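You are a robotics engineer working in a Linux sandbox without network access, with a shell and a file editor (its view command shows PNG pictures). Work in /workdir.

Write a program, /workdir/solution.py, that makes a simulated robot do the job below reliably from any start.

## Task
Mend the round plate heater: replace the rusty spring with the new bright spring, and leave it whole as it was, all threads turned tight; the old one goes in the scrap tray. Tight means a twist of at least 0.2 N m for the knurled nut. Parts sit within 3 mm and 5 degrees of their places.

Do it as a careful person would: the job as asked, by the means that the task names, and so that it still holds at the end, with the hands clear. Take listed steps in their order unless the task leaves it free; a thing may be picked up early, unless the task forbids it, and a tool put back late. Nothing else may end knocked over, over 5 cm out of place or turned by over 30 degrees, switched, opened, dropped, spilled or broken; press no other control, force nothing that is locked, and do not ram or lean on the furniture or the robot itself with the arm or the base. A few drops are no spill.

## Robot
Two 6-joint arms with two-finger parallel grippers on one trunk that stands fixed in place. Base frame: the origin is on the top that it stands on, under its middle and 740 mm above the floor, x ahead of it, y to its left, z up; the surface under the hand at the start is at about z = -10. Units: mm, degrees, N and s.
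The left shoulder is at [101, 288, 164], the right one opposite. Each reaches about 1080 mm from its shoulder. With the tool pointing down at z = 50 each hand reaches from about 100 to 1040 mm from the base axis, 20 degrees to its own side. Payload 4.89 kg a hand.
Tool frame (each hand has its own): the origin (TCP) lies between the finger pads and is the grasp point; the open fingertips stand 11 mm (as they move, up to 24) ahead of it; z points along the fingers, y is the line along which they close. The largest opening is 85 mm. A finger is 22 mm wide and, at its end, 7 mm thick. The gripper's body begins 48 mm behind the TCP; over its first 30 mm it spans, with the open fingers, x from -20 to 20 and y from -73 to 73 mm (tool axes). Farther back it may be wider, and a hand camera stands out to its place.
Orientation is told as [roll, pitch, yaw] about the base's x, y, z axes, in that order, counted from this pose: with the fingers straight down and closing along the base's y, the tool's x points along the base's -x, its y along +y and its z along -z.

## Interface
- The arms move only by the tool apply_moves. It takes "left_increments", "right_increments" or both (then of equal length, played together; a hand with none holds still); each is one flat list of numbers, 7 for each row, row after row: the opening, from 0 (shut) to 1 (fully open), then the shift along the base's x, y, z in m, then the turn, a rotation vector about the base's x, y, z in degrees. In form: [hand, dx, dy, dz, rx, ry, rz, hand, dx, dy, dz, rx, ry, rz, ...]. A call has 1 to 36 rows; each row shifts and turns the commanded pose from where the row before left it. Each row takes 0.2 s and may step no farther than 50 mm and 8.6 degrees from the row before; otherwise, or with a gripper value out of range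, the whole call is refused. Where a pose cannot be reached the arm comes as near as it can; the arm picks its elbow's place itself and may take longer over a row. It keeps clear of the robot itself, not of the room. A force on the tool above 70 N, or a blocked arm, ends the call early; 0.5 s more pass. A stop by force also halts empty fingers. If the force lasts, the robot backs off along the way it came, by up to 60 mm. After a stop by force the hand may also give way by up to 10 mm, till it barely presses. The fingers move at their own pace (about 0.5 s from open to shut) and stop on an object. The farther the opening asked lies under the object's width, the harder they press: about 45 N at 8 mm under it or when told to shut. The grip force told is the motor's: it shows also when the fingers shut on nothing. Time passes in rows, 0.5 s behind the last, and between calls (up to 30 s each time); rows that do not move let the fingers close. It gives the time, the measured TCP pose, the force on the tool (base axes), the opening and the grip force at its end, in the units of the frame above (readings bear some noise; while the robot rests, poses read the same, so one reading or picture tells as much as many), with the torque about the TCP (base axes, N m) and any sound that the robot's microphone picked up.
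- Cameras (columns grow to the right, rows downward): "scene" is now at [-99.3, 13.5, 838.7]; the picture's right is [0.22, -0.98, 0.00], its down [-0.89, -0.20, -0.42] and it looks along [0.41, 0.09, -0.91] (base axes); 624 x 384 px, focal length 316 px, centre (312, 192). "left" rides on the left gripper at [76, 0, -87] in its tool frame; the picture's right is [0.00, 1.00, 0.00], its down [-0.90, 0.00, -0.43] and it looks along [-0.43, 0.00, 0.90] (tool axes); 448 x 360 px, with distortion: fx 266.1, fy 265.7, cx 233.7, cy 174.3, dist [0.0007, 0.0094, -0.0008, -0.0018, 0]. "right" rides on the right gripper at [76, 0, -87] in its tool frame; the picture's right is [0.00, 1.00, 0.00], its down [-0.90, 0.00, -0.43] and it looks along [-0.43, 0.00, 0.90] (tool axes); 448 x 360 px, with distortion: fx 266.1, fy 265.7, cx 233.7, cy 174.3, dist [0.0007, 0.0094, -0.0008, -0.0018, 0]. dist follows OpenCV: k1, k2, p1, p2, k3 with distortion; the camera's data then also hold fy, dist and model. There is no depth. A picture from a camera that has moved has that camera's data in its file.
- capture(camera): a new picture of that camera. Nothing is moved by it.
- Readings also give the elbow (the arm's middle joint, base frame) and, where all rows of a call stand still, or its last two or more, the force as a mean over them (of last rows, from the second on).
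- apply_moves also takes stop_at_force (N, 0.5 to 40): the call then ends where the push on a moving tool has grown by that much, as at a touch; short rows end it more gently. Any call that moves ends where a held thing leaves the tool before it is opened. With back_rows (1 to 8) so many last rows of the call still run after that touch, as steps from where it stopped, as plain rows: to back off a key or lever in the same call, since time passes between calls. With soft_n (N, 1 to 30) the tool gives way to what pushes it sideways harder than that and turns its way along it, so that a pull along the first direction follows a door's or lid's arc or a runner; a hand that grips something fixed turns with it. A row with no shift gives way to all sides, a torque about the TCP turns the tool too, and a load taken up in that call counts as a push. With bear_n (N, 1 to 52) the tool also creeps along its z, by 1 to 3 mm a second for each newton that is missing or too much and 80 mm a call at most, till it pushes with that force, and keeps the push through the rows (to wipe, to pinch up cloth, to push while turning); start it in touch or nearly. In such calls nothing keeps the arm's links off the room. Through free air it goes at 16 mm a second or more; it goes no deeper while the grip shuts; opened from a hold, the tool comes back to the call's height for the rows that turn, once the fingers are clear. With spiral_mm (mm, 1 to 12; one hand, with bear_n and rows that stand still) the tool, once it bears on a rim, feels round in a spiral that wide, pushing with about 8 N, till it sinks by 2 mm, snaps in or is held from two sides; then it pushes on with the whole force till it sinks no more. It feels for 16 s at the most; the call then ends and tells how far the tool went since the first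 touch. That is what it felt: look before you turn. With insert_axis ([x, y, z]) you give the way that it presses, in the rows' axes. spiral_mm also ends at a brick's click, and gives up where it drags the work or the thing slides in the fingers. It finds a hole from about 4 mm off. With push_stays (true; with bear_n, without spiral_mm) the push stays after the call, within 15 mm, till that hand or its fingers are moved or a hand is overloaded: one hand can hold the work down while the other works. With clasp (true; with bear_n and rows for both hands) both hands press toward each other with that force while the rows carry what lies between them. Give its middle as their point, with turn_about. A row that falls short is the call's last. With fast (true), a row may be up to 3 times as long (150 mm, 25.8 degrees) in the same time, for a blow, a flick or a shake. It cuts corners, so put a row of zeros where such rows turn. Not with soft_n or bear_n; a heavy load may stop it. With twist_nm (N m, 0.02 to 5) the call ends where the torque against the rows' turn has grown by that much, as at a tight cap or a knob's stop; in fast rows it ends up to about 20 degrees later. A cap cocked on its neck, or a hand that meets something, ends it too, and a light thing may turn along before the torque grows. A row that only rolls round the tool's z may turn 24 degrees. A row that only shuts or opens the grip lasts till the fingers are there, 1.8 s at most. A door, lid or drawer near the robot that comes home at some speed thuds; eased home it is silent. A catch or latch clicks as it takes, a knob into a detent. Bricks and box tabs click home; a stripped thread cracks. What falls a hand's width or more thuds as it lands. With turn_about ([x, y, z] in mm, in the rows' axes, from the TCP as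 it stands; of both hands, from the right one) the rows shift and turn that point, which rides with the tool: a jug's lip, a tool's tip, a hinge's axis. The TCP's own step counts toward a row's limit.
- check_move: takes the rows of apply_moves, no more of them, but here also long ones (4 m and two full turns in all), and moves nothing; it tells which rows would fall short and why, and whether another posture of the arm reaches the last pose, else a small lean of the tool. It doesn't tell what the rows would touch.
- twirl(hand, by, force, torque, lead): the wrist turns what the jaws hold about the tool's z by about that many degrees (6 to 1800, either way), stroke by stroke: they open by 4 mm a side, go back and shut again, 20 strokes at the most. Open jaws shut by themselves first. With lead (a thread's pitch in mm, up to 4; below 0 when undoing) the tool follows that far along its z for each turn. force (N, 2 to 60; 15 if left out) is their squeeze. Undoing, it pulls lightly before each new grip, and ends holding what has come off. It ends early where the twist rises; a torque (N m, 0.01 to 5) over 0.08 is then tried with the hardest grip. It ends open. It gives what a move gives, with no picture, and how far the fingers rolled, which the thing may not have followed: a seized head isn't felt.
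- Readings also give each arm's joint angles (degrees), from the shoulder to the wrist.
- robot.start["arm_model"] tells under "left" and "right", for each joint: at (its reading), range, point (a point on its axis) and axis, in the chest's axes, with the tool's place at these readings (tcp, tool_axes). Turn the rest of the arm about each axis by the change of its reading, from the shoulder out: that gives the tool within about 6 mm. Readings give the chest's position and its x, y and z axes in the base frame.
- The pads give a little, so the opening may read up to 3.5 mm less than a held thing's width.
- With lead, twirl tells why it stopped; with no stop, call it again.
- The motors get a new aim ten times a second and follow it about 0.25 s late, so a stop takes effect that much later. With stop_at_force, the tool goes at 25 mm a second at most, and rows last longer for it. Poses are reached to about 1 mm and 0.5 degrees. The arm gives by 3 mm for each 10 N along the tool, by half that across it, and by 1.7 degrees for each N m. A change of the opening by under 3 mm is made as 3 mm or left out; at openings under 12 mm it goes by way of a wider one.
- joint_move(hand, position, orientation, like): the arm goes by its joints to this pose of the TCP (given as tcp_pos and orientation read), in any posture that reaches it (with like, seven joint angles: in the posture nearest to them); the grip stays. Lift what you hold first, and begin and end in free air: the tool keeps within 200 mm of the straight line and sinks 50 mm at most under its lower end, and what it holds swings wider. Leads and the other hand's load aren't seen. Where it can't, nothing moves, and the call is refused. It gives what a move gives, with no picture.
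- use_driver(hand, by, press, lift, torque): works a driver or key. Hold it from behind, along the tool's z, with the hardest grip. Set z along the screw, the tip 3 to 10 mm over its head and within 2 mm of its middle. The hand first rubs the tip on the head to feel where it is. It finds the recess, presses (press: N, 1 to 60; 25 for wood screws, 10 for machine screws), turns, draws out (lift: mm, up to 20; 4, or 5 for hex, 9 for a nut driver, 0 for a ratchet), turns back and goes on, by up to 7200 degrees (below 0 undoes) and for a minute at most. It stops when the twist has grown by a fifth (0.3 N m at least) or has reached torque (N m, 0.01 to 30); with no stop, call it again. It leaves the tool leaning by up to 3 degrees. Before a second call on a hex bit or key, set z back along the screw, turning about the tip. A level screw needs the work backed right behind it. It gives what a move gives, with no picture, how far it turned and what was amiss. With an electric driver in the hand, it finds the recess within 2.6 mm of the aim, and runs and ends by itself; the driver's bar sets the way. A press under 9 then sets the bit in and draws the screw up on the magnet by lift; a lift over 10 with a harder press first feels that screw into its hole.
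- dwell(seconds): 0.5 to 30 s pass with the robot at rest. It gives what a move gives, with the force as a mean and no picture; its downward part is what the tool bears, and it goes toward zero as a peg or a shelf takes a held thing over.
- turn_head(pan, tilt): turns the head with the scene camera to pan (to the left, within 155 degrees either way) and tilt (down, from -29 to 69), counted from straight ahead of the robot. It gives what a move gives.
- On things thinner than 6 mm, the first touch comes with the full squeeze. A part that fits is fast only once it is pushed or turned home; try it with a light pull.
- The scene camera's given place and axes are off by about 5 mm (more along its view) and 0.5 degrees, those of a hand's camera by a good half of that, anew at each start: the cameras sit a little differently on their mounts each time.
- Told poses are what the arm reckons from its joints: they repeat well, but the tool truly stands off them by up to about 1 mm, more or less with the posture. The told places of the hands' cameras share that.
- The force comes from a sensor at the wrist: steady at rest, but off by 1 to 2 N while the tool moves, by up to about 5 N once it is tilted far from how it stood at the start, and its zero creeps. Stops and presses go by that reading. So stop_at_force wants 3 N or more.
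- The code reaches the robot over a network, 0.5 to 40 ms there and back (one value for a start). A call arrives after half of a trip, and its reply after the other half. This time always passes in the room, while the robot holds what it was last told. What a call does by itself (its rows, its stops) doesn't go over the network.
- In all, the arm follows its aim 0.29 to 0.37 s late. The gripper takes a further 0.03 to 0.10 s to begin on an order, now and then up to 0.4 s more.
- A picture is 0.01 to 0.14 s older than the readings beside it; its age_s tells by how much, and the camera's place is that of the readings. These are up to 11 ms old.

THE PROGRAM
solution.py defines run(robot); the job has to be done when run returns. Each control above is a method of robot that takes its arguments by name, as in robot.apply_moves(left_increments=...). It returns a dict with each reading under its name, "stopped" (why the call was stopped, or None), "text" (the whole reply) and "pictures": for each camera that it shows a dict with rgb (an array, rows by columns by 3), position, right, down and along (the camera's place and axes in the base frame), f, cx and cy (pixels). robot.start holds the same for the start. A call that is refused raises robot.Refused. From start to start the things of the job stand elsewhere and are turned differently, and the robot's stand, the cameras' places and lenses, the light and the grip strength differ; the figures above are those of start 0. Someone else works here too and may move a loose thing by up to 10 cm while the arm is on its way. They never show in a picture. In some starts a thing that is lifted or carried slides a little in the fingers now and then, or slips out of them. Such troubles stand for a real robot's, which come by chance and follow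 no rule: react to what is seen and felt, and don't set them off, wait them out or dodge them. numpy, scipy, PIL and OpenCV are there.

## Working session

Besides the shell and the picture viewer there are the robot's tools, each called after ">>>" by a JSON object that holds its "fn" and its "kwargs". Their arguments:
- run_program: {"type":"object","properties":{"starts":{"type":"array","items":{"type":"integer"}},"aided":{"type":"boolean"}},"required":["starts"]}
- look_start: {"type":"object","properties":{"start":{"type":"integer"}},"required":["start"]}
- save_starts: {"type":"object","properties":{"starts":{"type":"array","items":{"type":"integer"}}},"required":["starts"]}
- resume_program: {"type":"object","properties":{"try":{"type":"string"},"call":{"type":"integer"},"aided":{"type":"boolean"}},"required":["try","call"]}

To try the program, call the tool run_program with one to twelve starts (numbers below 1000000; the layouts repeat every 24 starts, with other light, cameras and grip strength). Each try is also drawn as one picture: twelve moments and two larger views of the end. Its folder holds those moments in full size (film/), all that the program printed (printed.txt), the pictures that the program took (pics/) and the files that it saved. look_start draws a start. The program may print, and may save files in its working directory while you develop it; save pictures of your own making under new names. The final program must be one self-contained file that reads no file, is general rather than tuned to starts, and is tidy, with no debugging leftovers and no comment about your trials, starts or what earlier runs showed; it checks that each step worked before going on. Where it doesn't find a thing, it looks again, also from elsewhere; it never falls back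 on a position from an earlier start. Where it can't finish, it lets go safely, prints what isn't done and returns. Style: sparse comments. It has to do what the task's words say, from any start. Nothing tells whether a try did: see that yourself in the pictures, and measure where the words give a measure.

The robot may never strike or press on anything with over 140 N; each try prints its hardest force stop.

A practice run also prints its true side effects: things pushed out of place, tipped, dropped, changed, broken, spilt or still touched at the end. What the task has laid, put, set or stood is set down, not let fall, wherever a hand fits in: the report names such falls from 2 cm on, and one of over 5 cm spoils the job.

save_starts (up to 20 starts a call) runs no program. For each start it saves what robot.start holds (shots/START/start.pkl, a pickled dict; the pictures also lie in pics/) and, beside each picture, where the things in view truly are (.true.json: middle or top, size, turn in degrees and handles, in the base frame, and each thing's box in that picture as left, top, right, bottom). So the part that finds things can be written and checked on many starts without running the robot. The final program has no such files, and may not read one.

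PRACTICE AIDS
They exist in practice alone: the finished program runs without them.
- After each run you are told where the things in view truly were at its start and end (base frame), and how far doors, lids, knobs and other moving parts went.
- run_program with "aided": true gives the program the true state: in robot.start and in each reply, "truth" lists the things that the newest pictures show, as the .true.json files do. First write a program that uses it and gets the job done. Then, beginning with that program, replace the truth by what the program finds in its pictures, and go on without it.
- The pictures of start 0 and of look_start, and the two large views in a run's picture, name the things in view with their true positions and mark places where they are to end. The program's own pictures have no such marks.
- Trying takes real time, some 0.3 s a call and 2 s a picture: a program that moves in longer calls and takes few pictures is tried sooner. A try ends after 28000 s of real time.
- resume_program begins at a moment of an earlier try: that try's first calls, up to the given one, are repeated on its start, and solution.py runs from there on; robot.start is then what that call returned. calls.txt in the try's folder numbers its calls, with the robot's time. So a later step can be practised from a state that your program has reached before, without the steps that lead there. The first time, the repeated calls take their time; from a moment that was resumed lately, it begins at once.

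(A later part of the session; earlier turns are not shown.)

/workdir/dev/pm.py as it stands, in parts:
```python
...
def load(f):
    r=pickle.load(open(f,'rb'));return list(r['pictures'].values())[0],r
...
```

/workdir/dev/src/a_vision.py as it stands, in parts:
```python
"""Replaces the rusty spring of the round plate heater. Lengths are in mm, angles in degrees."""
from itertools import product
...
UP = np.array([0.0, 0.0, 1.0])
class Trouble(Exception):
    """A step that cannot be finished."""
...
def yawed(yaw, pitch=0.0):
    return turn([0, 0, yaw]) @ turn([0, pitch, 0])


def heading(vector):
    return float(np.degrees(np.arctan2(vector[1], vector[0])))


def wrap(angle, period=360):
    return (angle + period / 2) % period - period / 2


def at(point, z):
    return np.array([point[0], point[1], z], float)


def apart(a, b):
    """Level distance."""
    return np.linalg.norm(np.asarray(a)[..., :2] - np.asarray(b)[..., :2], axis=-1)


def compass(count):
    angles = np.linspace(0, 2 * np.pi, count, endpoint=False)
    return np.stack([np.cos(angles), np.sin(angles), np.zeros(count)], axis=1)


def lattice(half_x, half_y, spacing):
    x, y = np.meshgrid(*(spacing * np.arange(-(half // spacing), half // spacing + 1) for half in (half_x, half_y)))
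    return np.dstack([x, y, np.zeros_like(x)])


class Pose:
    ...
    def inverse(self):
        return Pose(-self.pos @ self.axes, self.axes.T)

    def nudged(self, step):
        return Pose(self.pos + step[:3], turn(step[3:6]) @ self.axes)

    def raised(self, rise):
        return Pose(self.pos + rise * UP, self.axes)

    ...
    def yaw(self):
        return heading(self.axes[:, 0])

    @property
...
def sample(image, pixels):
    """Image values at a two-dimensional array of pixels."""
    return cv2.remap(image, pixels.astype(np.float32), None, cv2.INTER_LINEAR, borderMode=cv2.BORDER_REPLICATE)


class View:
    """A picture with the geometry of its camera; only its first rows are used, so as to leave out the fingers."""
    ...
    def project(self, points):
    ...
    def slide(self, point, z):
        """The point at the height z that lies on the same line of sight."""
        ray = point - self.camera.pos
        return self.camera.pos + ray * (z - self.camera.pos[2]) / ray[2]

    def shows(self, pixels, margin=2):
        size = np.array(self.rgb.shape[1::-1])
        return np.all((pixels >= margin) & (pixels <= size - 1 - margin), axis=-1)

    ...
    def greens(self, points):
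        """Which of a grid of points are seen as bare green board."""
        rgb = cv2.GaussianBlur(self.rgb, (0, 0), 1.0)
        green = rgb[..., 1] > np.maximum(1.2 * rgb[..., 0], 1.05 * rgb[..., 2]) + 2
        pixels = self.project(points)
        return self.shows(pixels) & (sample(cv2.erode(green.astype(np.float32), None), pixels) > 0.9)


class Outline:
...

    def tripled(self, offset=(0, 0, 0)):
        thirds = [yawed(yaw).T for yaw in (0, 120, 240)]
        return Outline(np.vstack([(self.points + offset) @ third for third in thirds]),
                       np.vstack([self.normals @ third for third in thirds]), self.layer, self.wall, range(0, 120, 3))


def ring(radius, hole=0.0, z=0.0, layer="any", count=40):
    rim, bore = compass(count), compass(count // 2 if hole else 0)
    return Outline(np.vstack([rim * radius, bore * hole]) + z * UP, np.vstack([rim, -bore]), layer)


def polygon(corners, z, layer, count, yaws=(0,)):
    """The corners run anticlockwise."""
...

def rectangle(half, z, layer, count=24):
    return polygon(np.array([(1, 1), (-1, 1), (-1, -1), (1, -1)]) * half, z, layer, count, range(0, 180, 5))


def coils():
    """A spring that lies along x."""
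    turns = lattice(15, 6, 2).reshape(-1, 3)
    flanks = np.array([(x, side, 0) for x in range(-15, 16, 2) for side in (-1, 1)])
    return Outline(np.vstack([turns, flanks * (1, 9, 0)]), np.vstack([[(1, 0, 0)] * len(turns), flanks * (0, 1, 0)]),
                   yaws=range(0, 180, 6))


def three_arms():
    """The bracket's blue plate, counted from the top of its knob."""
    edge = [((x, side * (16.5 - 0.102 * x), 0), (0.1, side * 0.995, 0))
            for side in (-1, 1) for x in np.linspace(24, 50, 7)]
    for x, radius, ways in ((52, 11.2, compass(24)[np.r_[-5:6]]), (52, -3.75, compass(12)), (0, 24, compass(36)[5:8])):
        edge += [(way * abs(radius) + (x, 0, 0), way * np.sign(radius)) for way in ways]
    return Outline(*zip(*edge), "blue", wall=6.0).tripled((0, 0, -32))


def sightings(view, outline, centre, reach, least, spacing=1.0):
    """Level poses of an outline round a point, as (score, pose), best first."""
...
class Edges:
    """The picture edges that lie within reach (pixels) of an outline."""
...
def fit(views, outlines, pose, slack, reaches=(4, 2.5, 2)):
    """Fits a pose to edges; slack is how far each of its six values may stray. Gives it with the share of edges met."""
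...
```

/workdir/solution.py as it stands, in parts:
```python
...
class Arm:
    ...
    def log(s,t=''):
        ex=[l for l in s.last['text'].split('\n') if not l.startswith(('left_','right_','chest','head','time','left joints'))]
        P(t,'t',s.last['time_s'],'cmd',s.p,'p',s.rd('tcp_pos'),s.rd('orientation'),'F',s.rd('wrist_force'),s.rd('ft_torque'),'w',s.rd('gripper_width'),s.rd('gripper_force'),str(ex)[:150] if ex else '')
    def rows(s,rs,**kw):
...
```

```bash
cd /workdir && grep -a -A3 "^new t" runs/009_start16/log.txt | cut -c1-330; cat > dev/src/b_things.py <<'E'


# The things of the job; heights count from the top of the green board

TABLE, TRAY_FLOOR, TRAY_RIM, PLATE, STUD_TIP, NUT_TOP, KNOB_TOP = -9, 4, 25, 28, 80, 82, 98
THREAD_TURNS, THREAD_PITCH = 6, 1.0
BOARD_HALF, TRAY_HALF = np.array([170, 370]), np.array([55, 42.5])
STUDS = 52 * compass(3)

BOARD_EDGE = rectangle(BOARD_HALF, 0, "green", 60, 2)
LABEL = polygon([(15.5, -43), (39.3, -56.3), (39.3, -29.7)], PLATE, "yellow", 13)
NUT_FACES = ring(13.1, 3.45).tripled(at(STUDS[0], NUT_TOP))
COILS = coils()


class Thing:
    """Something that is found by its outlines, the first of which must score at least `least`."""
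    pose = None
    half = 0.0  # height of the pose's origin over the foot
    can_lie = False

    def looks_right(self, view, pose):
        return True


class Heater(Thing):
    name, outlines, least, grain = "heater", [ring(75, z=25, layer="ungreen", count=90), LABEL], 0.2, 2

    def bumps(self):
        """Top middles and radii of the upright cylinders that enclose the thing."""
        return [(self.pose(PLATE * UP), 77), (self.pose((-80, 0, 22)), 10)] + [
            (self.pose(at(stud, STUD_TIP)), 3) for stud in STUDS]


class Tray(Thing):
    name, outlines, least, grain = "scrap tray", [rectangle(TRAY_HALF, TRAY_RIM, "yellow", 24, 5)], 0.5, 2


class Part(Thing):
    """A part of the heater; the fingertips take it `bite` below its top."""
    grip = None

    def __init__(self, name, seat=None):
        self.name, self.seat = name, seat

    @property
    def lying(self):
        return self.pose.lean > 45

    def bumps(self):
        rise = self.radius * UP * self.lying
        return [(self.pose(share * self.half * UP) + rise, self.radius) for share in ((-0.5, 0.5) if self.lying else (1,))]


class Nut(Part):
    outlines, least, grain = [ring(13.1, 3.45, 8)], 0.6, 1
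    radius, half, bite = 13, 8, 13


class Spring(Part):
    outlines, least, grain = [ring(9.2, 4.7, 16)], 0.55, 1
    radius, half, bite = 9.25, 16, 18
    can_lie = True

    def __init__(self, name, seat=None, rusty=False):
        super().__init__(name, seat)
        self.rusty = rusty

    def looks_right(self, view, pose):
        return (self.rustiness(view, pose) > 0.08) == self.rusty

    def rustiness(self, view, pose):
        middle = pose.pos if pose.lean > 45 else pose(self.half * UP)
        return view.rustiness(middle + 7 * compass(24))


class Bracket(Part):
    outlines, least, grain = [three_arms(-13), ring(11.5, z=19)], 0.25, 2
    radius, half, bite = 12, 19, 20

    def bumps(self):
        arms = [(self.pose(at(share * stud, -13)), 14) for stud in STUDS for share in (0.3, 0.65, 0.95)]
        return super().bumps() + arms
E
python3 - <<'E'
import re
f='/workdir/dev/src/a_vision.py';s=open(f).read()
s=s.replace('''def rectangle(half, z, layer, count=24):
    return polygon(np.array([(1, 1), (-1, 1), (-1, -1), (1, -1)]) * half, z, layer, count, range(0, 180, 5))''','''def rectangle(half, z, layer, count, yaw_step):
    return polygon(np.array([(1, 1), (-1, 1), (-1, -1), (1, -1)]) * half, z, layer, count, range(0, 180, yaw_step))''')
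s=s.replace('''def three_arms():
    """The bracket's blue plate, counted from the top of its knob."""''','''def three_arms(z):
    """The bracket's blue plate."""''').replace('.tripled((0, 0, -32))','.tripled(z * UP)').replace('def tripled(self, offset=(0, 0, 0)):','def tripled(self, offset):')
open(f,'w').write(s)
E
cat > dev/src/c_arm.py <<'E'


# The arm; a hand's axes are those of the base while it points down at yaw 0, with its camera towards -x

OPEN, FINGERTIP, PAD = 85, 24, 11
WRIST, WRIST_LINK, SHOULDER_OFFSET, ROLL_LIMIT = 242, 100, 133, 167


class Arm:
    """Moves one hand through steps, each of them a pose or an opening."""

    def __init__(self, robot, side):
        self.robot, self.side, self.reply = robot, side, robot.start
        self.foot = np.add(robot.start["arm_model"][side]["point"][0], robot.start["chest position"])
        self.sign = np.sign(self.foot[1])
        self.aim, self.opening = self.pose, min(OPEN, self.width)

    def reading(self, name):
        return np.array(self.reply[f"{self.side}_{name}"], float)

    @property
    def pose(self):
        axes = Rotation.from_euler("xyz", self.reading("orientation"), degrees=True).as_matrix()
        return Pose(self.reading("tcp_pos"), axes)

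    @property
    def width(self):
        return float(self.reading("gripper_width"))

    def bearing(self, pose):
        """Heading of the arm's plane, from which the wrist rolls equally far either way."""
        wrist = pose(WRIST * UP)
        aside = np.degrees(np.arcsin(min(1.0, SHOULDER_OFFSET / apart(wrist, self.foot))))
        return heading(wrist - self.foot) + self.sign * aside

    def roll(self, pose):
        return wrap(pose.yaw - self.bearing(pose))

    def angles(self, pose):
        roll, pitch, _ = Rotation.from_matrix(pose.axes).as_euler("xyz", degrees=True)
        return np.array([roll, pitch, self.bearing(pose) + self.roll(pose)])

    def hull(self, pose, opening):
        """Points on the outside of the fingers, the gripper, its camera and the wrist."""
        slices = [(-FINGERTIP, PAD, 8), (0, PAD, 12), (14, 14, 20), (27, 19, 33), (48, 20, 48), (78, 20, 48)]
        points = [(x, side * (opening / 2 + y), z) for z, half, thickness in slices
                  for x, y, side in product((-half, 0, half), np.linspace(0, thickness, 4), (-1, 1))]
        link = np.cross(pose.axes[:, 2], yawed(self.bearing(pose))[:, 1])
        balls = [(pose((-76, 0, 92)), 28), (pose(100 * UP), 40), (pose(160 * UP), 48), (pose(WRIST * UP), 65),
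                 (pose(WRIST * UP) + WRIST_LINK * link / np.linalg.norm(link), 70)]
        bowl = np.vstack([compass(16) * np.cos(dip) - UP * np.sin(dip) for dip in np.radians([0, 40, 65, 90])])
        return np.vstack([pose(points)] + [centre + radius * bowl for centre, radius in balls])

    def rows(self, steps, pace=45, swing=8.4):
        """Yields the rows for some steps, each with the aim that it leaves."""
        aim, opening = self.aim, self.opening
        for step in steps:
            if not isinstance(step, Pose):
                opening, step = step, aim
            origin, angles = aim.pos, self.angles(aim)
            way, turns = step.pos - origin, self.angles(step) - angles
            only_rolls = max(aim.lean, step.lean) < 0.01 and apart(way, (0, 0)) < 0.1
            needed = max(np.linalg.norm(way) / pace, np.linalg.norm(turns) / max(swing, 23.9 * only_rolls))
            for share in np.linspace(0, 1, int(needed) + 2)[1:]:
                shift = np.round(origin + share * way - aim.pos, 1)
                axes = Rotation.from_euler("xyz", angles + share * turns, degrees=True).as_matrix()
                spin = Rotation.from_matrix(axes @ aim.axes.T).as_rotvec(degrees=True)
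                aim = Pose(aim.pos + shift, axes)
                yield np.r_[opening / OPEN, shift / 1000, spin], aim

    def increments(self, rows):
        return {f"{self.side}_increments": np.concatenate([row for row, _ in rows]).tolist()}

    def reaches(self, *steps):
        try:
            reply = self.robot.check_move(**self.increments(self.rows(steps, pace=100, swing=30)))
        except self.robot.Refused:
            return False
        return "fall short" not in reply["text"]

    def move(self, *steps, pace=45, **options):
        """Gives the reason if the move was stopped."""
        rows = list(self.rows(steps, pace))
        for first in range(0, len(rows), 36):
            batch = rows[first:first + 36]
            self.reply = self.robot.apply_moves(**self.increments(batch), **options)
            self.opening, self.aim = OPEN * batch[-1][0][0], batch[-1][1]
            if self.reply["stopped"]:
                break
        stopped, pose = self.reply["stopped"], self.pose
        if "bear_n" in options or (stopped and "twist_nm" in options):
            self.aim = pose
        elif stopped or np.linalg.norm(self.reading("wrist_force")) < 2.5:
            askew = np.linalg.norm(pose.axes - self.aim.axes) > 0.02
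            self.aim = Pose(np.where(abs(pose.pos - self.aim.pos) > 0.9, pose.pos, self.aim.pos),
                            pose.axes if askew else self.aim.axes)
        return stopped

    def picture(self):
        return self.robot.capture(camera=self.side)["pictures"][self.side]
E
cat > dev/src/d_bench.py <<'E'


# Finding things and moving among them

CRUISE, SURVEY, ALOFT = 150, 220, 390


class Bench:
    """Knows where the things are and takes the working hand among them."""

    def __init__(self, robot):
        self.robot = robot
        self.arm, self.idle = Arm(robot, "left"), Arm(robot, "right")
        self.heater, self.tray = Heater(), Tray()
        self.nuts = [Nut("knurled nut", Pose(at(stud, NUT_TOP - Nut.half))) for stud in STUDS]
        self.bracket = Bracket("bracket", Pose((KNOB_TOP - Bracket.half) * UP))
        self.springs = [Spring("spring", Pose(at(stud, PLATE + Spring.half))) for stud in STUDS]
        self.new = Spring("new spring")
        self.parts = [*self.nuts, self.bracket, *self.springs, self.new]
        self.board, self.mount, self.load = None, None, None
        self.views = []
        self.bad_spots = []
        self.failures = 0

    @property
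    def floor(self):
        return self.board.pos[2]

    def others(self, thing):
        return [part for part in self.parts if part.pose and part not in (thing, self.load)]

    def relief(self, points, margin=0.0, skip=None):
        """Height of whatever stands under the points, or within the margin of them."""
        on_board = self.board.inverse()(points)[:, :2]
        heights = self.floor + TABLE * np.any(abs(on_board) > BOARD_HALF + margin / 2, axis=1)
        leaflet = 2 * (on_board[:, 0] + margin - BOARD_HALF[0]) - 30
        heights = np.maximum(heights, self.floor + np.minimum(leaflet, 280))
        if self.tray.pose and skip is not self.tray:
            outside = np.max(abs(self.tray.pose.inverse()(points)[:, :2]) - TRAY_HALF, axis=1)
            tray = self.tray.pose.pos[2] + np.where(outside > -5 - margin, TRAY_RIM, TRAY_FLOOR)
            heights = np.where(outside < margin, tray, heights)
        for thing in [self.heater] * (skip is not self.heater) + self.others(skip):
            for top, radius in thing.bumps():
                heights = np.where(apart(points, top) < radius + margin, np.maximum(heights, top[2]), heights)
        return heights

    def support(self, point, thing):
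        return np.median(self.relief(point + 8 * compass(9), skip=thing))

    def clear(self, pose, opening, skip=None):
        hull = self.arm.hull(pose, opening)
        return np.all(hull[:, 2] > self.relief(hull, 3.0, skip))

    def route(self, goal, opening=OPEN, skip=None):
        """Poses that lead over the work to straight above the goal, or None if the hand cannot get to the goal."""
        if abs(self.arm.roll(goal)) > ROLL_LIMIT + 1 or not self.clear(goal, opening, skip):
            return None
        start, end = (pose.raised(max(0.0, self.floor + CRUISE - pose.pos[2])) for pose in (self.arm.aim, goal))
        hub = [Pose(at(self.heater.pose.pos, self.floor + SURVEY), yawed(pose.yaw)) for pose in (start, end)]
        for steps in ([start, end], [start, *hub, end]):
            flight = [pose for _, pose in self.arm.rows(steps, 100, 30) if pose.pos[2] > self.floor + CRUISE - 1]
            if all(self.clear(pose, OPEN) for pose in flight) and self.arm.reaches(*steps, goal):
                return steps
        return None

    def move(self, *steps, **options):
        """Moves the hand, and notices a collision or a lost load. Tells whether the move was stopped."""
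        stopped = self.arm.move(*steps, **options)
        if self.load:
            part = self.load
            part.pose = self.arm.pose * part.grip
            if self.arm.width < max(self.arm.opening + 1, 1.4 * part.radius) or "left the tool" in (stopped or ""):
                self.load = None
                raise Trouble(f"the {part.name} is not in the fingers")
        if stopped and set(options) <= {"pace"}:
            raise Trouble(f"the arm was {stopped}")
        return bool(stopped)

    def approach(self, goals, opening=OPEN, skip=None):
        """Goes above the first of the goals that can be reached and gives it, or None."""
        for goal in goals:
            steps = self.route(goal, opening, skip)
            if steps:
                self.move(*steps, *([] if self.load else [opening]))
                return goal
        return None

    def lower(self, goal, beyond=0.0):
        """Sinks to the goal, or beyond it, till something is touched. Gives the height left above the goal."""
        for _ in range(3):
            height = self.arm.pose.pos[2]
            if not self.move(goal.raised(8), pace=5, stop_at_force=4):
                self.move(goal.raised(-beyond), pace=2, stop_at_force=4)
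                break
            if self.arm.pose.pos[2] > height - 2:
                break
        return self.arm.pose.pos[2] - goal.pos[2]

    def rise(self):
        self.move(self.arm.aim.raised(max(0.0, self.floor + CRUISE - self.arm.aim.pos[2])), pace=25)

    def yaws(self, first=None):
        """All hand yaws, beginning with the usual one; after a failure they begin elsewhere."""
        first = self.heater.pose.yaw + 180 - 50 * self.failures if first is None else first
        return [first + offset for offset in sorted(range(-160, 181, 20), key=abs)]

    def look(self, point, aheads, height=CRUISE, yaw=None):
        """A view from above a point, with the hand ahead of it by one of the given lengths; None if out of reach."""
        over = at(point, self.floor + height)
        goals = (Pose(over + ahead * yawed(yaw)[:, 0], yawed(yaw)) for ahead, yaw in product(aheads, self.yaws(yaw)))
        if not self.approach(goals):
            return None
        self.views.append(View(self.arm.picture(), self.mount))
        return self.views[-1]

    def scan_room(self):
        """Finds the board, the heater and the tray roughly with the scene camera."""
        for head in (None, (0, 62), (45, 62), (-45, 62), (100, 62), (-100, 62)):
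            if head:
                self.robot.turn_head(pan=head[0], tilt=head[1])
            view = View(self.robot.capture(camera="scene")["pictures"]["scene"])
            for _, board in sightings(view, BOARD_EDGE, np.zeros(3), 600, 0.25, 8)[:1]:
                board, _ = fit([view], [BOARD_EDGE], board, (15, 15, 0, 0, 0, 3))
                outward = board.axes[:, 0] @ board.pos > 0
                self.board = Pose(board.pos, yawed(board.yaw + (0 if outward else 180)))
                for thing, least in ((self.heater, 0.4), (self.tray, 0.6)):
                    seen = [pose for _, pose in sightings(view, thing.outlines[0], board.pos, 420, least, 3)
                            if self.board.inverse()(pose.pos)[0] < BOARD_HALF[0] - 40]
                    thing.pose = seen[0] if seen else thing.pose
            if self.heater.pose and self.tray.pose:
                return
        if not self.heater.pose:
            raise Trouble("the heater was not found")

    def calibrate(self):
        """Measures the board's height, the heater's pose and how the hand camera sits on its mount."""
        self.mount, self.views = None, []
        self.heater.pose = Pose(self.heater.pose.pos, yawed(self.board.yaw + 180))
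        self.find(self.heater)
        knob = self.approach((Pose(self.heater.pose((KNOB_TOP + FINGERTIP) * UP), yawed(yaw)) for yaw in self.yaws()), 0)
        rise = self.lower(knob.raised(8), beyond=24) + 8 if knob else np.inf
        if abs(rise) > 15:
            raise Trouble("the heater's knob was not felt where it was seen")
        heater = self.heater.pose.raised(rise)
        bearing = self.arm.bearing(heater)
        stations = [(heater.pos, 30, CRUISE, bearing + roll) for roll in (135, 45, -45, -135)]
        stations += [(heater.pos + side * self.board.axes[:, 1], 10, SURVEY + 30, self.board.yaw) for side in (-130, 130)]
        views = [self.look(point, [ahead], height, yaw) for point, ahead, height, yaw in stations]
        seen = [(view, fit([view], [NUT_FACES], pose, (5, 5, 10, 0, 0, 5))[0])
                for view in views if view for _, pose in sightings(view, NUT_FACES, heater.pos, 20, 0.3, 1.5)[:1]]
        if len(seen) < 4:
            raise Trouble("the nuts were not seen")

        def misses(values):
            self.mount = Pose(np.zeros(3)).nudged(values)
            for view in self.views:
                view.camera = view.told * self.mount
            self.heater.pose = heater.nudged(np.r_[values[6:8], 0, 0, 0, values[8]])
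            return np.concatenate([edges.misses(self.heater.pose) * edges.weights for edges in found])

        values = np.zeros(9)
        for reach in (3, 2, 2):
            found = [Edges(view, NUT_FACES, pose, reach) for view, pose in seen]
            values = least_squares(lambda trial: np.append(misses(trial), trial[:6] / (8, 8, 8, 1, 1, 1)), values,
                                   loss="cauchy", f_scale=reach / 4).x
            met = np.sum(abs(misses(values)) < 1)
            seen = [(view, self.heater.pose) for view, _ in seen]
        if met < 0.6 * len(seen) * len(NUT_FACES.points):
            raise Trouble("the pictures of the heater do not agree")
        self.board = fit(self.views, [BOARD_EDGE], self.board.raised(rise), (15, 15, 0, 0, 0, 2), (16, 8, 3))[0]
        for part in self.parts[:-1]:
            part.pose = self.heater.pose * part.seat
E
```

```text
new t 241.2 cmd [180. 109.  37.] p [179.9 109.2  37.4] [  -0.1    0.1 -150.2] F [ 0.  -0.2 -0.1] [0.02 0.01 0.  ] w 18.8 25.2 
   new_on [('bright sp', [180.0, 109.0, 16.0], -135.0, 0)]
   new_held []
   new_over []
```

```bash
cd /workdir && python3 - <<'E'
f='/workdir/dev/src/a_vision.py';s=open(f).read()
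s=s.replace('''    @property
    def yaw(self):''','''    def third_nearest(self, yaw):
        """The same pose of a three-fold thing, with the yaw that is nearest to the given one."""
        return Pose(self.pos, yawed(yaw + wrap(self.yaw - yaw, 120)))

    @property
    def yaw(self):''')
s=s.replace('''        return heading(self.axes[:, 0])
''','''        return wrap(heading(self.axes[:, 1]) - 90)
''')
open(f,'w').write(s)
E
cat > dev/src/b_things.py <<'E'


# The things of the job; heights count from the top of the green board

TABLE, TRAY_FLOOR, TRAY_RIM, PLATE, STUD_TIP, NUT_TOP, KNOB_TOP = -9, 4, 25, 28, 80, 82, 98
THREAD_TURNS, THREAD_PITCH = 6, 1.0
BOARD_HALF, TRAY_HALF = np.array([170, 370]), np.array([55, 42.5])
PLATE_RADIUS, STUDS = 75, 52 * compass(3)

BOARD_EDGE = rectangle(BOARD_HALF, 0, "green", 60, 2)
LABEL = polygon([(15.5, -43), (39.3, -56.3), (39.3, -29.7)], PLATE, "yellow", 13)
NUT_FACES = ring(13.1, 3.45).tripled(at(STUDS[0], NUT_TOP))
COILS = coils()


class Thing:
    """Found by its first outline, which has to score `least` on a grid of `spacing`, then fitted with `slack`."""
    pose = None
    half = 0.0  # height of the pose's origin over the foot
    spacing = 2
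    slack = (5, 5, 0, 0, 0, 5)

    def postures(self):
        """The ways it may rest: outline, least score, height of the origin and pitch."""
        return [(self.outlines[0], self.least, self.half, 0)]

    def confirm(self, view, pose):
        """The completed pose of a sighting, or None if it is something else."""
        return pose


class Heater(Thing):
    name, outlines, least = "heater", [ring(PLATE_RADIUS, z=25, layer="ungreen", count=90), LABEL], 0.2

    def confirm(self, view, pose):
        inside = (LABEL.points + LABEL.points.mean(axis=0) / 4) / 1.25
        poses = [Pose(pose.pos, yawed(yaw)) for yaw in range(0, 360, 2)]
        yellow = sample(view.layers["yellow"], view.project([turned(inside) for turned in poses])).mean(axis=1)
        return poses[yellow.argmax()] if yellow.max() > np.median(yellow) + 20 else None

    def bumps(self):
        """Top middles and radii of upright cylinders that enclose it."""
        studs = [(self.pose(at(stud, STUD_TIP)), 3) for stud in STUDS]
        return [(self.pose(PLATE * UP), PLATE_RADIUS + 1), (self.pose((-80, 0, 22)), 9), *studs]


class Tray(Thing):
    name, outlines, least = "scrap tray", [rectangle(TRAY_HALF, TRAY_RIM, "yellow", 24, 3)], 0.4


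class Part(Thing):
    """The fingertips take it `bite` below its top; seat and grip are its poses on the heater and in the hand."""
    grip = None
    spacing = 1
    slack = (3, 3, 8, 0, 0, 0)
    room = 45

    def __init__(self, name, seat=None):
        self.name, self.seat = name, seat

    @property
    def lying(self):
        return self.pose.lean > 45

    def bumps(self):
        if self.lying:
            return [(self.pose(end * self.half * UP) + self.radius * UP, self.radius + 2) for end in (-0.5, 0.5)]
        return [(self.pose(self.half * UP), self.radius)]


class Nut(Part):
    outlines, least = [ring(13.1, 3.45, 8)], 0.55
    radius, half, bite = 13, 8, 13


class Spring(Part):
    outlines, least = [ring(9.2, 4.7, 16)], 0.55
    radius, half, bite = 9.25, 16, 18
    rusty = False

    def postures(self):
        return super().postures() + [(COILS, 0.35, self.radius, 90)]

    def rustiness(self, view, pose):
        return view.rustiness(pose.pos + (pose.lean < 45) * self.half * UP + 7 * compass(24))

    def confirm(self, view, pose):
        return pose if (self.rustiness(view, pose) > 0.08) == self.rusty else None


class Bracket(Part):
    outlines, least = [three_arms(-13), ring(11.5, z=19)], 0.3
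    radius, half, bite = 12, 19, 20
    spacing, slack, room = 2, (3, 3, 8, 8, 8, 5), 82

    def confirm(self, view, pose):
        return pose.third_nearest(self.pose.yaw)

    def bumps(self):
        arms = [(self.pose(at(share * stud, -13)), 14) for stud, share in product(STUDS, (0.3, 0.65, 0.95))]
        return super().bumps() + arms
E
python3 - <<'E'
f='/workdir/dev/src/d_bench.py';s=open(f).read()
s=s[:s.index('    def look(self')]
s=s.replace('''        self.views = []
        self.bad_spots = []
''','''        self.green = np.zeros(BOARD_GRID.shape[:2], bool)
''').replace('''CRUISE, SURVEY, ALOFT = 150, 220, 390
''','''CRUISE, SURVEY, ALOFT = 150, 220, 390
BOARD_GRID = lattice(*BOARD_HALF, 2)
''')
s+='''    def look(self, point, aheads, height=CRUISE, yaw=None):
        """A view from above a point, with the hand ahead of it by one of the given lengths; None if out of reach."""
        over = at(point, self.floor + height)
        goals = (Pose(over + ahead * yawed(yaw)[:, 0], yawed(yaw)) for ahead, yaw in product(aheads, self.yaws(yaw)))
        if not self.approach(goals):
            return None
        view = View(self.arm.picture(), self.mount)
        self.green |= view.greens(self.board(BOARD_GRID))
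        return view

    def sight(self, view, thing, point, reach):
        """Poses in which a thing may be showing round a point, best first."""
        found = []
        on_heater = isinstance(thing, Part) and apart(point, self.heater.pose.pos) < PLATE_RADIUS + thing.room + reach
        for level, (outline, least, rest, pitch) in product([-3] + [PLATE, 48, 68] * on_heater, thing.postures()):
            top = outline.points[0, 2] * UP
            for score, pose in sightings(view, outline, at(point, self.floor + level + rest), reach, least, thing.spacing):
                support = self.support(pose.pos, thing)
                if abs(support - self.floor - level) < 12:
                    pose.pos = view.slide(pose.pos + top, support + rest + top[2]) - top
                elif pitch or level < 0 or apart(pose.pos, self.heater.pose.pos) > thing.room + 30:
                    continue
                pose = thing.confirm(view, Pose(pose.pos, yawed(pose.yaw, pitch)))
                rivals = [other for other in self.others(thing) if pitch or type(other) is type(thing)]
                if pose and all(apart(view.slide(rival.pose.pos, pose.pos[2]), pose.pos) > 18 for rival in rivals):
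                    found.append((score - least, pose))
        return [pose for _, pose in sorted(found, key=lambda sighting: -sighting[0])]

    def find(self, thing):
        """Looks where a thing was last, then farther and farther off; what it sees it checks from straight above."""
        last = thing.pose.pos if thing.pose else self.heater.pose.pos / 2
        stations = self.board(lattice(160, 320, 160).reshape(-1, 3) - (90, 0, 0))
        for point, height in [(last, CRUISE)] + [(point, SURVEY) for point in stations[apart(stations, last).argsort()]]:
            wide = self.look(point, (0, -60, -120), height)
            for guess in self.sight(wide, thing, point, 180)[:3] if wide else []:
                close = self.look(guess.pos, (50 if thing.spacing == 1 else 20, 0, -40))
                for pose in self.sight(close, thing, guess.pos, 20)[:1] if close else []:
                    share = 1.0
                    if pose.lean < 45:
                        pose, share = fit([wide, close], thing.outlines, pose, thing.slack, (4 * thing.spacing, 3, 2))
                    if share > thing.least:
                        thing.pose = pose
                        return
        raise Trouble(f"the {thing.name} was not found")

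    def overview(self):
        """Looks down on the heater, always from the same side; gives the view and the heater's pose as it shows."""
        view = self.look(self.heater.pose.pos, (15, -20), yaw=self.heater.pose.yaw + 180)
        if not view:
            raise Trouble("the heater is out of reach")
        pose, share = fit([view], self.heater.outlines, self.heater.pose, self.heater.slack, (6, 3, 2))
        return view, pose if share > 0.45 else None

    def check_heater(self):
        """Brings the poses of the heater and of the parts on it up to date, and gives the view."""
        before = self.heater.pose
        view, shown = self.overview()
        if not shown:
            self.find(self.heater)
            view, shown = self.overview()
        self.heater.pose = shown * self.bias if shown else self.heater.pose
        for part in self.others(self.heater):
            if apart(part.pose.pos, before.pos) < PLATE_RADIUS:
                part.pose = self.heater.pose * before.inverse() * part.pose
        return view

    def scan_room(self):
        """Finds the board, the heater and the tray roughly with the scene camera."""
        for pan in (None, 0, 45, -45, 100, -100):
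            if pan is not None:
                self.robot.turn_head(pan=pan, tilt=62)
            view = View(self.robot.capture(camera="scene")["pictures"]["scene"])
            for _, board in sightings(view, BOARD_EDGE, np.zeros(3), 600, 0.25, 8)[:1]:
                board, _ = fit([view], [BOARD_EDGE], board, (15, 15, 0, 0, 0, 3))
                self.board = Pose(board.pos, yawed(board.yaw + 180 * (board.axes[:, 0] @ board.pos < 0)))
                for thing, least in ((self.heater, 0.4), (self.tray, 0.75)):
                    seen = [pose for _, pose in sightings(view, thing.outlines[0], board.pos, 420, least, 3)
                            if self.board.inverse()(pose.pos)[0] < BOARD_HALF[0] - 40]
                    thing.pose = seen[0] if seen else thing.pose
            if self.heater.pose and self.tray.pose:
                return
        if not self.heater.pose:
            raise Trouble("the heater was not found")

    def feel_height(self):
        """Sets the board's height by a touch on the bracket's knob."""
        top = self.heater.pose((KNOB_TOP + FINGERTIP) * UP)
        knob = self.approach((Pose(top, yawed(yaw)) for yaw in self.yaws()), 0, self.bracket)
        rise = self.lower(knob.raised(10), beyond=28) + 10 if knob else np.inf
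        if abs(rise) > 16:
            raise Trouble("the bracket's knob was not felt where it was seen")
        self.board, self.heater.pose = self.board.raised(rise), self.heater.pose.raised(rise)

    def calibrate(self):
        """Measures the heater's pose, and how the hand camera sits on its mount, from the nuts seen all round."""
        heater = self.heater.pose
        views = [self.look(heater.pos + side * self.board.axes[:, 1], [0], SURVEY) for side in (-130, 130)]
        views += [self.look(heater.pos, [25], yaw=self.arm.bearing(heater) + roll) for roll in (135, 45, -45, -135)]
        views = [view for view in views if view]
        seen = [(view, fit([view], [NUT_FACES], pose.third_nearest(heater.yaw), (5, 5, 10, 0, 0, 5))[0])
                for view in views for _, pose in sightings(view, NUT_FACES, heater.pos, 25, 0.25, 1.5)[:1]]
        if len(seen) < 4:
            raise Trouble("the nuts were not seen")

        def misses(values):
            for view in views:
                view.camera = view.told * Pose(np.zeros(3)).nudged(values)
            return np.concatenate([edges.misses(moved(values)) * edges.weights for edges in found])

        def moved(values):
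            return heater.nudged(np.r_[values[6:8], 0, 0, 0, values[8]])

        best = np.zeros(9)
        for reach in (3, 2, 2):
            found = [Edges(view, NUT_FACES, pose, reach) for view, pose in seen]
            best = least_squares(lambda values: np.append(misses(values), values[:6] / (8, 8, 8, 1, 1, 1)), best,
                                 loss="cauchy", f_scale=reach / 4).x
            met = np.sum(abs(misses(best)) < 1)
            seen = [(view, moved(best)) for view, _ in seen]
        if met < 0.6 * len(seen) * len(NUT_FACES.points):
            raise Trouble("the pictures of the heater do not agree")
        self.mount, self.heater.pose = Pose(np.zeros(3)).nudged(best), moved(best)
        self.board, _ = fit(views, [BOARD_EDGE], self.board, (15, 15, 0, 0, 0, 2), (16, 8, 3))
        self.green = np.any([view.greens(self.board(BOARD_GRID)) for view in views], axis=0)

    def survey(self):
        for arm in (self.idle, self.arm):
            arm.move(OPEN, Pose(at(arm.aim.pos, ALOFT), arm.aim.axes))
            arm.move(Pose(at(arm.foot + (340, 60 * arm.sign, 0), ALOFT)))
        self.scan_room()
        self.heater.pose = Pose(self.heater.pose.pos, yawed(self.board.yaw + 180))
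        self.find(self.heater)
        self.feel_height()
        self.calibrate()
        _, shown = self.overview()
        if not shown:
            raise Trouble("the heater's plate was not seen")
        self.bias = shown.inverse() * self.heater.pose
        for part in (*self.nuts, self.bracket, *self.springs):
            part.pose = self.heater.pose * part.seat
'''
s=s.replace("self.board, self.mount, self.load = None, None, None","self.board = self.mount = self.bias = self.load = None")
open(f,'w').write(s)
E
cat > dev/src/e_job.py <<'E'


# The job

TRIES, TIGHT = 5, 0.4


class Mender(Bench):
    def sits(self, part):
        """Whether a part is seen on its stud or studs."""
        if not part.seat or apart(part.pose.pos, self.heater.pose(part.seat.pos)) > 25:
            return False
        view = self.check_heater()
        seat = self.heater.pose * part.seat
        seen = sightings(view, part.outlines[0], seat.pos + 2 * UP, 5, 0.7 * part.least, part.spacing)
        if not seen or not part.confirm(view, seen[0][1]):
            return False
        part.pose = seat
        return True

    def grips(self, part):
        """Hand poses that would hold a part, best first."""
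        if part.lying:
            choices = product((-25, 0, 20, 35, 65), (part.pose.yaw, part.pose.yaw + 180))
        else:
            first = part.pose.yaw + 180 if part is self.bracket else None
            choices = product((0, -15, 15, -25, 30), self.yaws(first))
        lowest = part.pose.pos + (2 - part.radius if part.lying else part.half - part.bite) * UP
        for pitch, yaw in choices:
            axes = yawed(yaw, pitch)
            pad = lowest + PAD * abs(axes[2]).sum() * UP + part.lying * 4 * np.sign(pitch) * yawed(yaw)[:, 0]
            yield Pose(pad + (FINGERTIP - PAD) * axes[:, 2], axes)

    def reach_round(self, part, rise=0.0):
        goal = self.approach((grip.raised(rise) for grip in self.grips(part)), 2 * part.radius + 16, part)
        if not goal or self.lower(goal) > 3:
            raise Trouble(f"the fingers cannot get round the {part.name}")

    def lift(self, part, screwed=False):
        self.reach_round(part)
        part.grip = self.arm.pose.inverse() * part.pose
        part.grip.pos[1] = 0
        if screwed:
            self.unscrew()
        self.load = part
        self.move(0)
        if self.move(self.arm.aim.raised(2 * part.half + 5), pace=5, stop_at_force=10):
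            self.release()
            raise Trouble(f"the {part.name} is stuck")
        self.rise()

    def release(self):
        self.load = None
        if self.arm.width > self.arm.opening + 1:
            self.move(min(OPEN, self.arm.width + 12))
        self.rise()

    def set_down(self, part, spots):
        """Sets the held part on one of the spots: upright if the grip allows, otherwise on its side."""
        axis = part.grip.axes[:, 2]
        upright = wrap(-np.degrees(np.arctan2(axis[0], axis[2])), 180)
        ways = [(upright, part.half)] * (-30 < upright < 72)
        ways += [(wrap(upright + 90, 180), part.radius)] * (part.grip.lean > 45)

        def goals():
            for (pitch, rest), spot, yaw in product(ways, spots, self.yaws(self.arm.aim.yaw)):
                axes = yawed(yaw, pitch)
                yield Pose(spot + rest * UP - axes @ part.grip.pos, axes)

        goal = self.approach(goals(), 2 * part.radius + 16)
        if not goal:
            raise Trouble(f"there is no place for the {part.name}")
        if self.lower(goal, beyond=12) > 13:
            self.green &= apart(self.board(BOARD_GRID), part.pose.pos) > 15
            raise Trouble(f"something is in the way of the {part.name}")
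        self.release()

    def park(self, part):
        """Sets the held part on a bare stretch of the board nearby."""
        grid = self.board(BOARD_GRID)
        bare = self.green & (self.relief(grid.reshape(-1, 3)) < self.floor + 1).reshape(self.green.shape)
        room = 2 * ndimage.distance_transform_edt(np.pad(bare, 1))[1:-1:12, 1:-1:12]
        spots = grid[::12, ::12][room > part.room]
        costs = apart(spots, part.pose.pos) + apart(spots, self.heater.pose.pos) - room[room > part.room]
        self.set_down(part, spots[costs.argsort()][:25])

    def take(self, part):
        """Ends with a loose part hanging straight down from the fingers."""
        for _ in range(4):
            self.find(part)
            self.lift(part)
            if part.grip.lean < 5:
                return
            self.park(part)
        raise Trouble(f"the {part.name} does not stay upright")

    def check_grip(self, part, view):
        """Corrects the grip for a part that has slid down the fingers a little."""
        expected = self.arm.pose * part.grip
        seen = sightings(view, part.outlines[0], expected.pos, 8, 0.7 * part.least, part.spacing)
        if not seen:
            raise Trouble(f"the {part.name} has shifted in the fingers")
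        slack = (2, 2, 0, 0, 0, part.slack[5])
        pose, _ = fit([view], part.outlines, seen[0][1].third_nearest(expected.yaw), slack)
        top = part.outlines[0].points[0, 2] * UP
        way = self.arm.pose.axes[:, 0]
        ray = pose.pos + top - view.camera.pos
        sunk = (pose.pos - expected.pos) @ way * ray[2] / (ray @ way)
        if not -2.5 < sunk < 4:
            raise Trouble(f"the {part.name} has shifted in the fingers")
        part.grip = self.arm.pose.inverse() * Pose(expected.pos - sunk * UP, pose.axes)

    def stroke(self, way, opening, **options):
        """Turns the nut between the fingers by the wrist's whole range; way 1 undoes it. Tells if it was stopped."""
        pos, bearing = self.arm.aim.pos, self.arm.bearing(self.arm.aim)
        lowest = self.floor + NUT_TOP - Nut.bite + FINGERTIP
        end = at(pos, max(lowest, pos[2] + way * THREAD_PITCH * ROLL_LIMIT / 180))
        self.move(2 * Nut.radius + 8, Pose(pos, yawed(self.arm.aim.yaw)), Pose(pos, yawed(bearing - way * ROLL_LIMIT)))
        stopped = self.move(opening, Pose(end, yawed(bearing + way * ROLL_LIMIT)), **options)
        if self.arm.width < 2 * Nut.radius - 3.5:
            raise Trouble("the nut is not between the fingers")
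        return stopped

    def unscrew(self):
        for count in range(1, 2 * THREAD_TURNS):
            self.stroke(1, 16)
            if count > THREAD_TURNS:
                held = self.arm.aim
                if not self.move(held.raised(4), pace=1, stop_at_force=5):
                    return
                self.move(held)
        raise Trouble("a nut does not come off")

    def snug(self):
        """Turns the nut on in small steps with the hardest grip; tells whether it came to bear the twist."""
        pos, yaw = self.arm.aim.pos, self.arm.aim.yaw
        yaw += 60 * (self.arm.roll(self.arm.aim) < 0)
        self.move(2 * Nut.radius + 8, Pose(pos, yawed(yaw)), 0)
        twists = [0.0]
        for step in range(1, 31):
            self.move(Pose(pos, yawed(yaw - 2 * step)))
            twists.append(self.arm.reading("ft_torque")[2])
            if min(twists[-2:]) > 0.3 and twists[-1] > TIGHT:
                return True
        return False

    def take_off(self, part):
        seated = self.sits(part)
        if not seated:
            self.find(part)
        self.lift(part, screwed=seated and part in self.nuts)
        self.park(part)

    def pick_rusty(self):
        view = self.check_heater()
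        rustiness = [spring.rustiness(view, spring.pose) for spring in self.springs]
        if sum(value > 0.08 for value in rustiness) != 1:
            raise Trouble("the rusty spring was not made out")
        self.old = self.springs[np.argmax(rustiness)]
        self.old.name, self.old.rusty, self.new.seat = "rusty spring", True, self.old.seat

    def in_tray(self, part):
        self.find(part)
        self.find(self.tray)
        local = self.tray.pose.inverse()(part.pose.pos)
        return np.all(abs(local[:2]) < TRAY_HALF - 8) and local[2] < TRAY_RIM + 5

    def scrap(self):
        if not self.sits(self.old) and self.in_tray(self.old):
            return
        self.lift(self.old)
        self.find(self.tray)
        self.set_down(self.old, self.tray.pose([(x, 0, TRAY_FLOOR) for x in (0, 15, -15)]))
        if not self.in_tray(self.old):
            raise Trouble("the rusty spring is not in the scrap tray")

    def put_on(self, part):
        if self.sits(part):
            return
        self.take(part)
        self.check_grip(part, self.check_heater())
        seat = (self.heater.pose * part.seat).raised(THREAD_TURNS * THREAD_PITCH * (part in self.nuts))
        yaws = [seat.yaw - part.grip.yaw] if part is self.bracket else self.yaws(self.arm.aim.yaw)
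        goal = self.approach((Pose(seat.pos - yawed(yaw) @ part.grip.pos, yawed(yaw)) for yaw in yaws), self.arm.width + 12)
        if not goal:
            raise Trouble(f"the place of the {part.name} is out of reach")
        depth = self.floor + STUD_TIP - seat.pos[2] + part.half
        short = self.lower(goal.raised(depth), beyond=depth + 5) + depth
        if 3.5 < short < depth + 4:
            self.move(self.arm.aim, self.arm.aim, bear_n=6, spiral_mm=4)
            short = self.arm.pose.pos[2] - goal.pos[2]
        if not -4.5 < short < depth / 2:
            raise Trouble(f"the {part.name} does not go on")
        self.release()
        if not self.sits(part):
            raise Trouble(f"the {part.name} is not in its place")

    def screw_on(self, nut):
        self.put_on(nut)
        self.reach_round(nut, rise=THREAD_TURNS * THREAD_PITCH)
        if not any(self.stroke(-1, 21, twist_nm=0.15) and self.snug() for _ in range(THREAD_TURNS + 5)):
            raise Trouble("a nut does not get tight")
        self.release()
        view = self.check_heater()
        pose, _ = fit([view], nut.outlines, nut.pose, (0.3, 0.3, 8, 0, 0, 0))
        if pose.pos[2] > nut.pose.pos[2] + 3:
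            raise Trouble("a nut has not run down to the bracket")

    def lay_out(self):
        """Makes sure of the tray and the new spring before anything is taken apart."""
        self.find(self.tray)
        for _ in range(4):
            self.find(self.new)
            if not self.new.lying:
                return
            self.lift(self.new)
            self.park(self.new)
        raise Trouble("the new spring does not stay upright")

    def free_hand(self):
        if self.load:
            self.rise()
            self.park(self.load)
        elif self.board:
            self.release()

    def persist(self, step, *parts):
        for self.failures in range(TRIES):
            try:
                if self.failures:
                    self.free_hand()
                return step(*parts)
            except (Trouble, self.robot.Refused) as trouble:
                reason = trouble
        raise Trouble(reason)

    def steps(self):
        return [("find the heater", self.survey),
                ("find the scrap tray and the new spring", self.lay_out),
                *((f"take off nut {number}", self.take_off, nut) for number, nut in enumerate(self.nuts, 1)),
                ("take off the bracket", self.take_off, self.bracket),
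                ("pick out the rusty spring", self.pick_rusty),
                ("put the rusty spring in the scrap tray", self.scrap),
                ("put on the new spring", self.put_on, self.new),
                ("put back the bracket", self.put_on, self.bracket),
                *((f"screw nut {number} tight", self.screw_on, nut) for number, nut in enumerate(self.nuts, 1))]


def run(robot):
    mender = Mender(robot)
    steps = mender.steps()
    try:
        while steps:
            mender.persist(*steps[0][1:])
            steps.pop(0)
    except Trouble as trouble:
        print(f"Stopped because {trouble}. Not done: {'; '.join(step[0] for step in steps)}.")
E
cat > dev/wrap.py <<'E'


# ---- development logging (not part of the final program)
import pickle as _pk, time as _tm, traceback as _tb
np.set_printoptions(suppress=True, precision=1, linewidth=250)
_LOG = open('log.txt', 'w'); _D = [0]; _N = [0]; _M = [None]; _TRUTH = [[]]; _C = [0]
def _P(*a): print(' ' * _D[0] + ' '.join(map(str, a)), file=_LOG, flush=True)
def _f(x):
    if isinstance(x, Pose):
        return '(%.1f %.1f %.1f|%.1f%s)' % (*x.pos, x.yaw, ' L%.1f' % x.lean if x.lean > .35 else '')
    if isinstance(x, Thing): return x.name
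    if isinstance(x, View): return 'v%s' % x.n
    if isinstance(x, (float, np.floating)): return '%.2f' % x
    if isinstance(x, np.ndarray): return '[' + ' '.join('%.1f' % v for v in x.ravel()[:3]) + ']'
    if isinstance(x, (list, tuple)): return '[' + ','.join(_f(v) for v in x[:4]) + ']'
    if isinstance(x, (int, str, bool, np.bool_)) or x is None: return str(x)
    return getattr(x, '__name__', '.')
def _trace(cls, name):
    old = getattr(cls, name)
    def new(self, *a, **k):
        _M[0] = self
        _P('>', name, *map(_f, a)); _D[0] += 1
        try: r = old(self, *a, **k)
        except Exception as e:
            _D[0] -= 1; _P('!', name, repr(e)); raise
        _D[0] -= 1
        extra = ''
        if a and isinstance(a[0], Thing) and a[0].pose:
            t = a[0]; extra = _f(t.pose)
            key = {'heat': 'round', 'knur': 'knurl', 'brac': 'spring b', 'new ': 'bright', 'rust': 'rusty', 'scra': 'scrap'}.get(t.name[:4], 'x')
            near = sorted((x for x in _TRUTH[0] if x['name'].startswith(key)), key=lambda x: apart(x.get('centre', x.get('top')), t.pose.pos))
            if near and name in ('find', 'sits', 'check_grip'): extra += ' true %s %s/%s' % (near[0].get('centre', near[0].get('top')), near[0]['yaw'], near[0].get('tilt'))
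            if name in ('check_grip', 'lift'): extra += ' grip ' + _f(t.grip)
        if name == 'survey': extra = 'mount %s %s heater %s board %s bias %s' % (self.mount.pos, Rotation.from_matrix(self.mount.axes).as_rotvec(degrees=True), _f(self.heater.pose), _f(self.board), _f(self.bias))
        _P('<', name, _f(r) if r is not None else '', extra)
        return r
    setattr(cls, name, new)
for _n in 'survey scan_room feel_height calibrate find check_heater sits lift park set_down take check_grip unscrew snug take_off pick_rusty scrap put_on screw_on lay_out lower'.split():
    if hasattr(Mender, _n): _trace(Mender, _n)
def _wrapf(name):
    old = globals()[name]
    def new(*a, **k):
        r = old(*a, **k)
        if r: _P('.', name, _f(a[0]), 'coils' if a[1] is COILS else '', _f(r))
        return r
    globals()[name] = new
_wrapf('fit'); _wrapf('sightings')
_vi = View.__init__
def _vinit(self, *a, **k): _vi(self, *a, **k); self.n = _N[0]
View.__init__ = _vinit
_am = Arm.move
def _amove(self, *steps, **k):
    r = _am(self, *steps, **k)
    _P('m#%d t%.0f' % (_C[0], self.reply['time_s']), *map(_f, steps[-2:]), ''.join('%s=%s ' % (n[:4], v) for n, v in k.items()) + '->', _f(self.pose), 'F', _f(self.reading('wrist_force')), 'T%.2f w%.1f' % (self.reading('ft_torque')[2], self.width), (r or '').replace('stopped in ', '').replace('(left hand): ', '')[:70])
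    return r
Arm.move = _amove
class _Robot:
    def __init__(s, r): s.r = r; s.checks = 0
    def __getattr__(s, n):
        v = getattr(s.r, n)
        if n in ('start', 'Refused'): return v
        def call(**k):
            r = v(**k); _C[0] += 1
            if n == 'check_move' and 'fall short' in r['text']: s.checks += 1
            if n == 'capture':
                _N[0] += 1; _TRUTH[0] = r.get('truth', []); m = _M[0]
                pp = lambda p: p and (p.pos, p.axes)
                _pk.dump(dict(pictures=r['pictures'], truth=_TRUTH[0], mount=pp(m.mount), hand=pp(m.arm.pose), board=pp(m.board), heater=pp(m.heater.pose), tray=pp(m.tray.pose),
                              parts=[pp(p.pose) for p in m.parts], load=m.load and m.parts.index(m.load), grip=m.load and pp(m.load.grip)), open('v%03d.pkl' % _N[0], 'wb'))
            return r
        return call
_run = run
def run(robot):
    t0 = _tm.time(); r = _Robot(robot)
    try: (globals().get('_experiment') or _run)(r)
    except Exception: _P(_tb.format_exc()); print(_tb.format_exc()[-600:])
    print('real %.0f s, %d calls, %d pictures, %d refusals' % (_tm.time() - t0, _C[0], _N[0], r.checks))
E
cat > dev/build.sh <<'E'
#!/bin/bash
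# build.sh final | dev [experiment.py]
cd /workdir
cat dev/src/*.py > solution.py
if [ "$1" = dev ]; then cat dev/wrap.py >> solution.py; [ -n "$2" ] && cat "$2" >> solution.py; fi
python3 -m py_compile solution.py && wc -l solution.py; rm -rf __pycache__
E
chmod +x dev/build.sh
cat > dev/x1.py <<'E'
def _experiment(robot):
    m = Mender(robot)
    m.survey()
    for name, row in (('shift+roll', [1, .03, 0, 0, 0, 0, 20]), ('tilt+roll', [1, 0, 0, 0, 0.2, 0, -20]), ('smallshift', [1, 0.001, 0, 0, 0, 0, 20])):
        try:
            m.arm.reply = robot.apply_moves(left_increments=row); m.arm.aim = m.arm.pose; _P(name, 'ok')
        except robot.Refused as e: _P(name, 'refused')
    m.lay_out()
    m.take(m.new)
    m.check_grip(m.new, m.check_heater())
    m.park(m.new)
E
dev/build.sh dev dev/x1.py
```

```text
1048 solution.py
```

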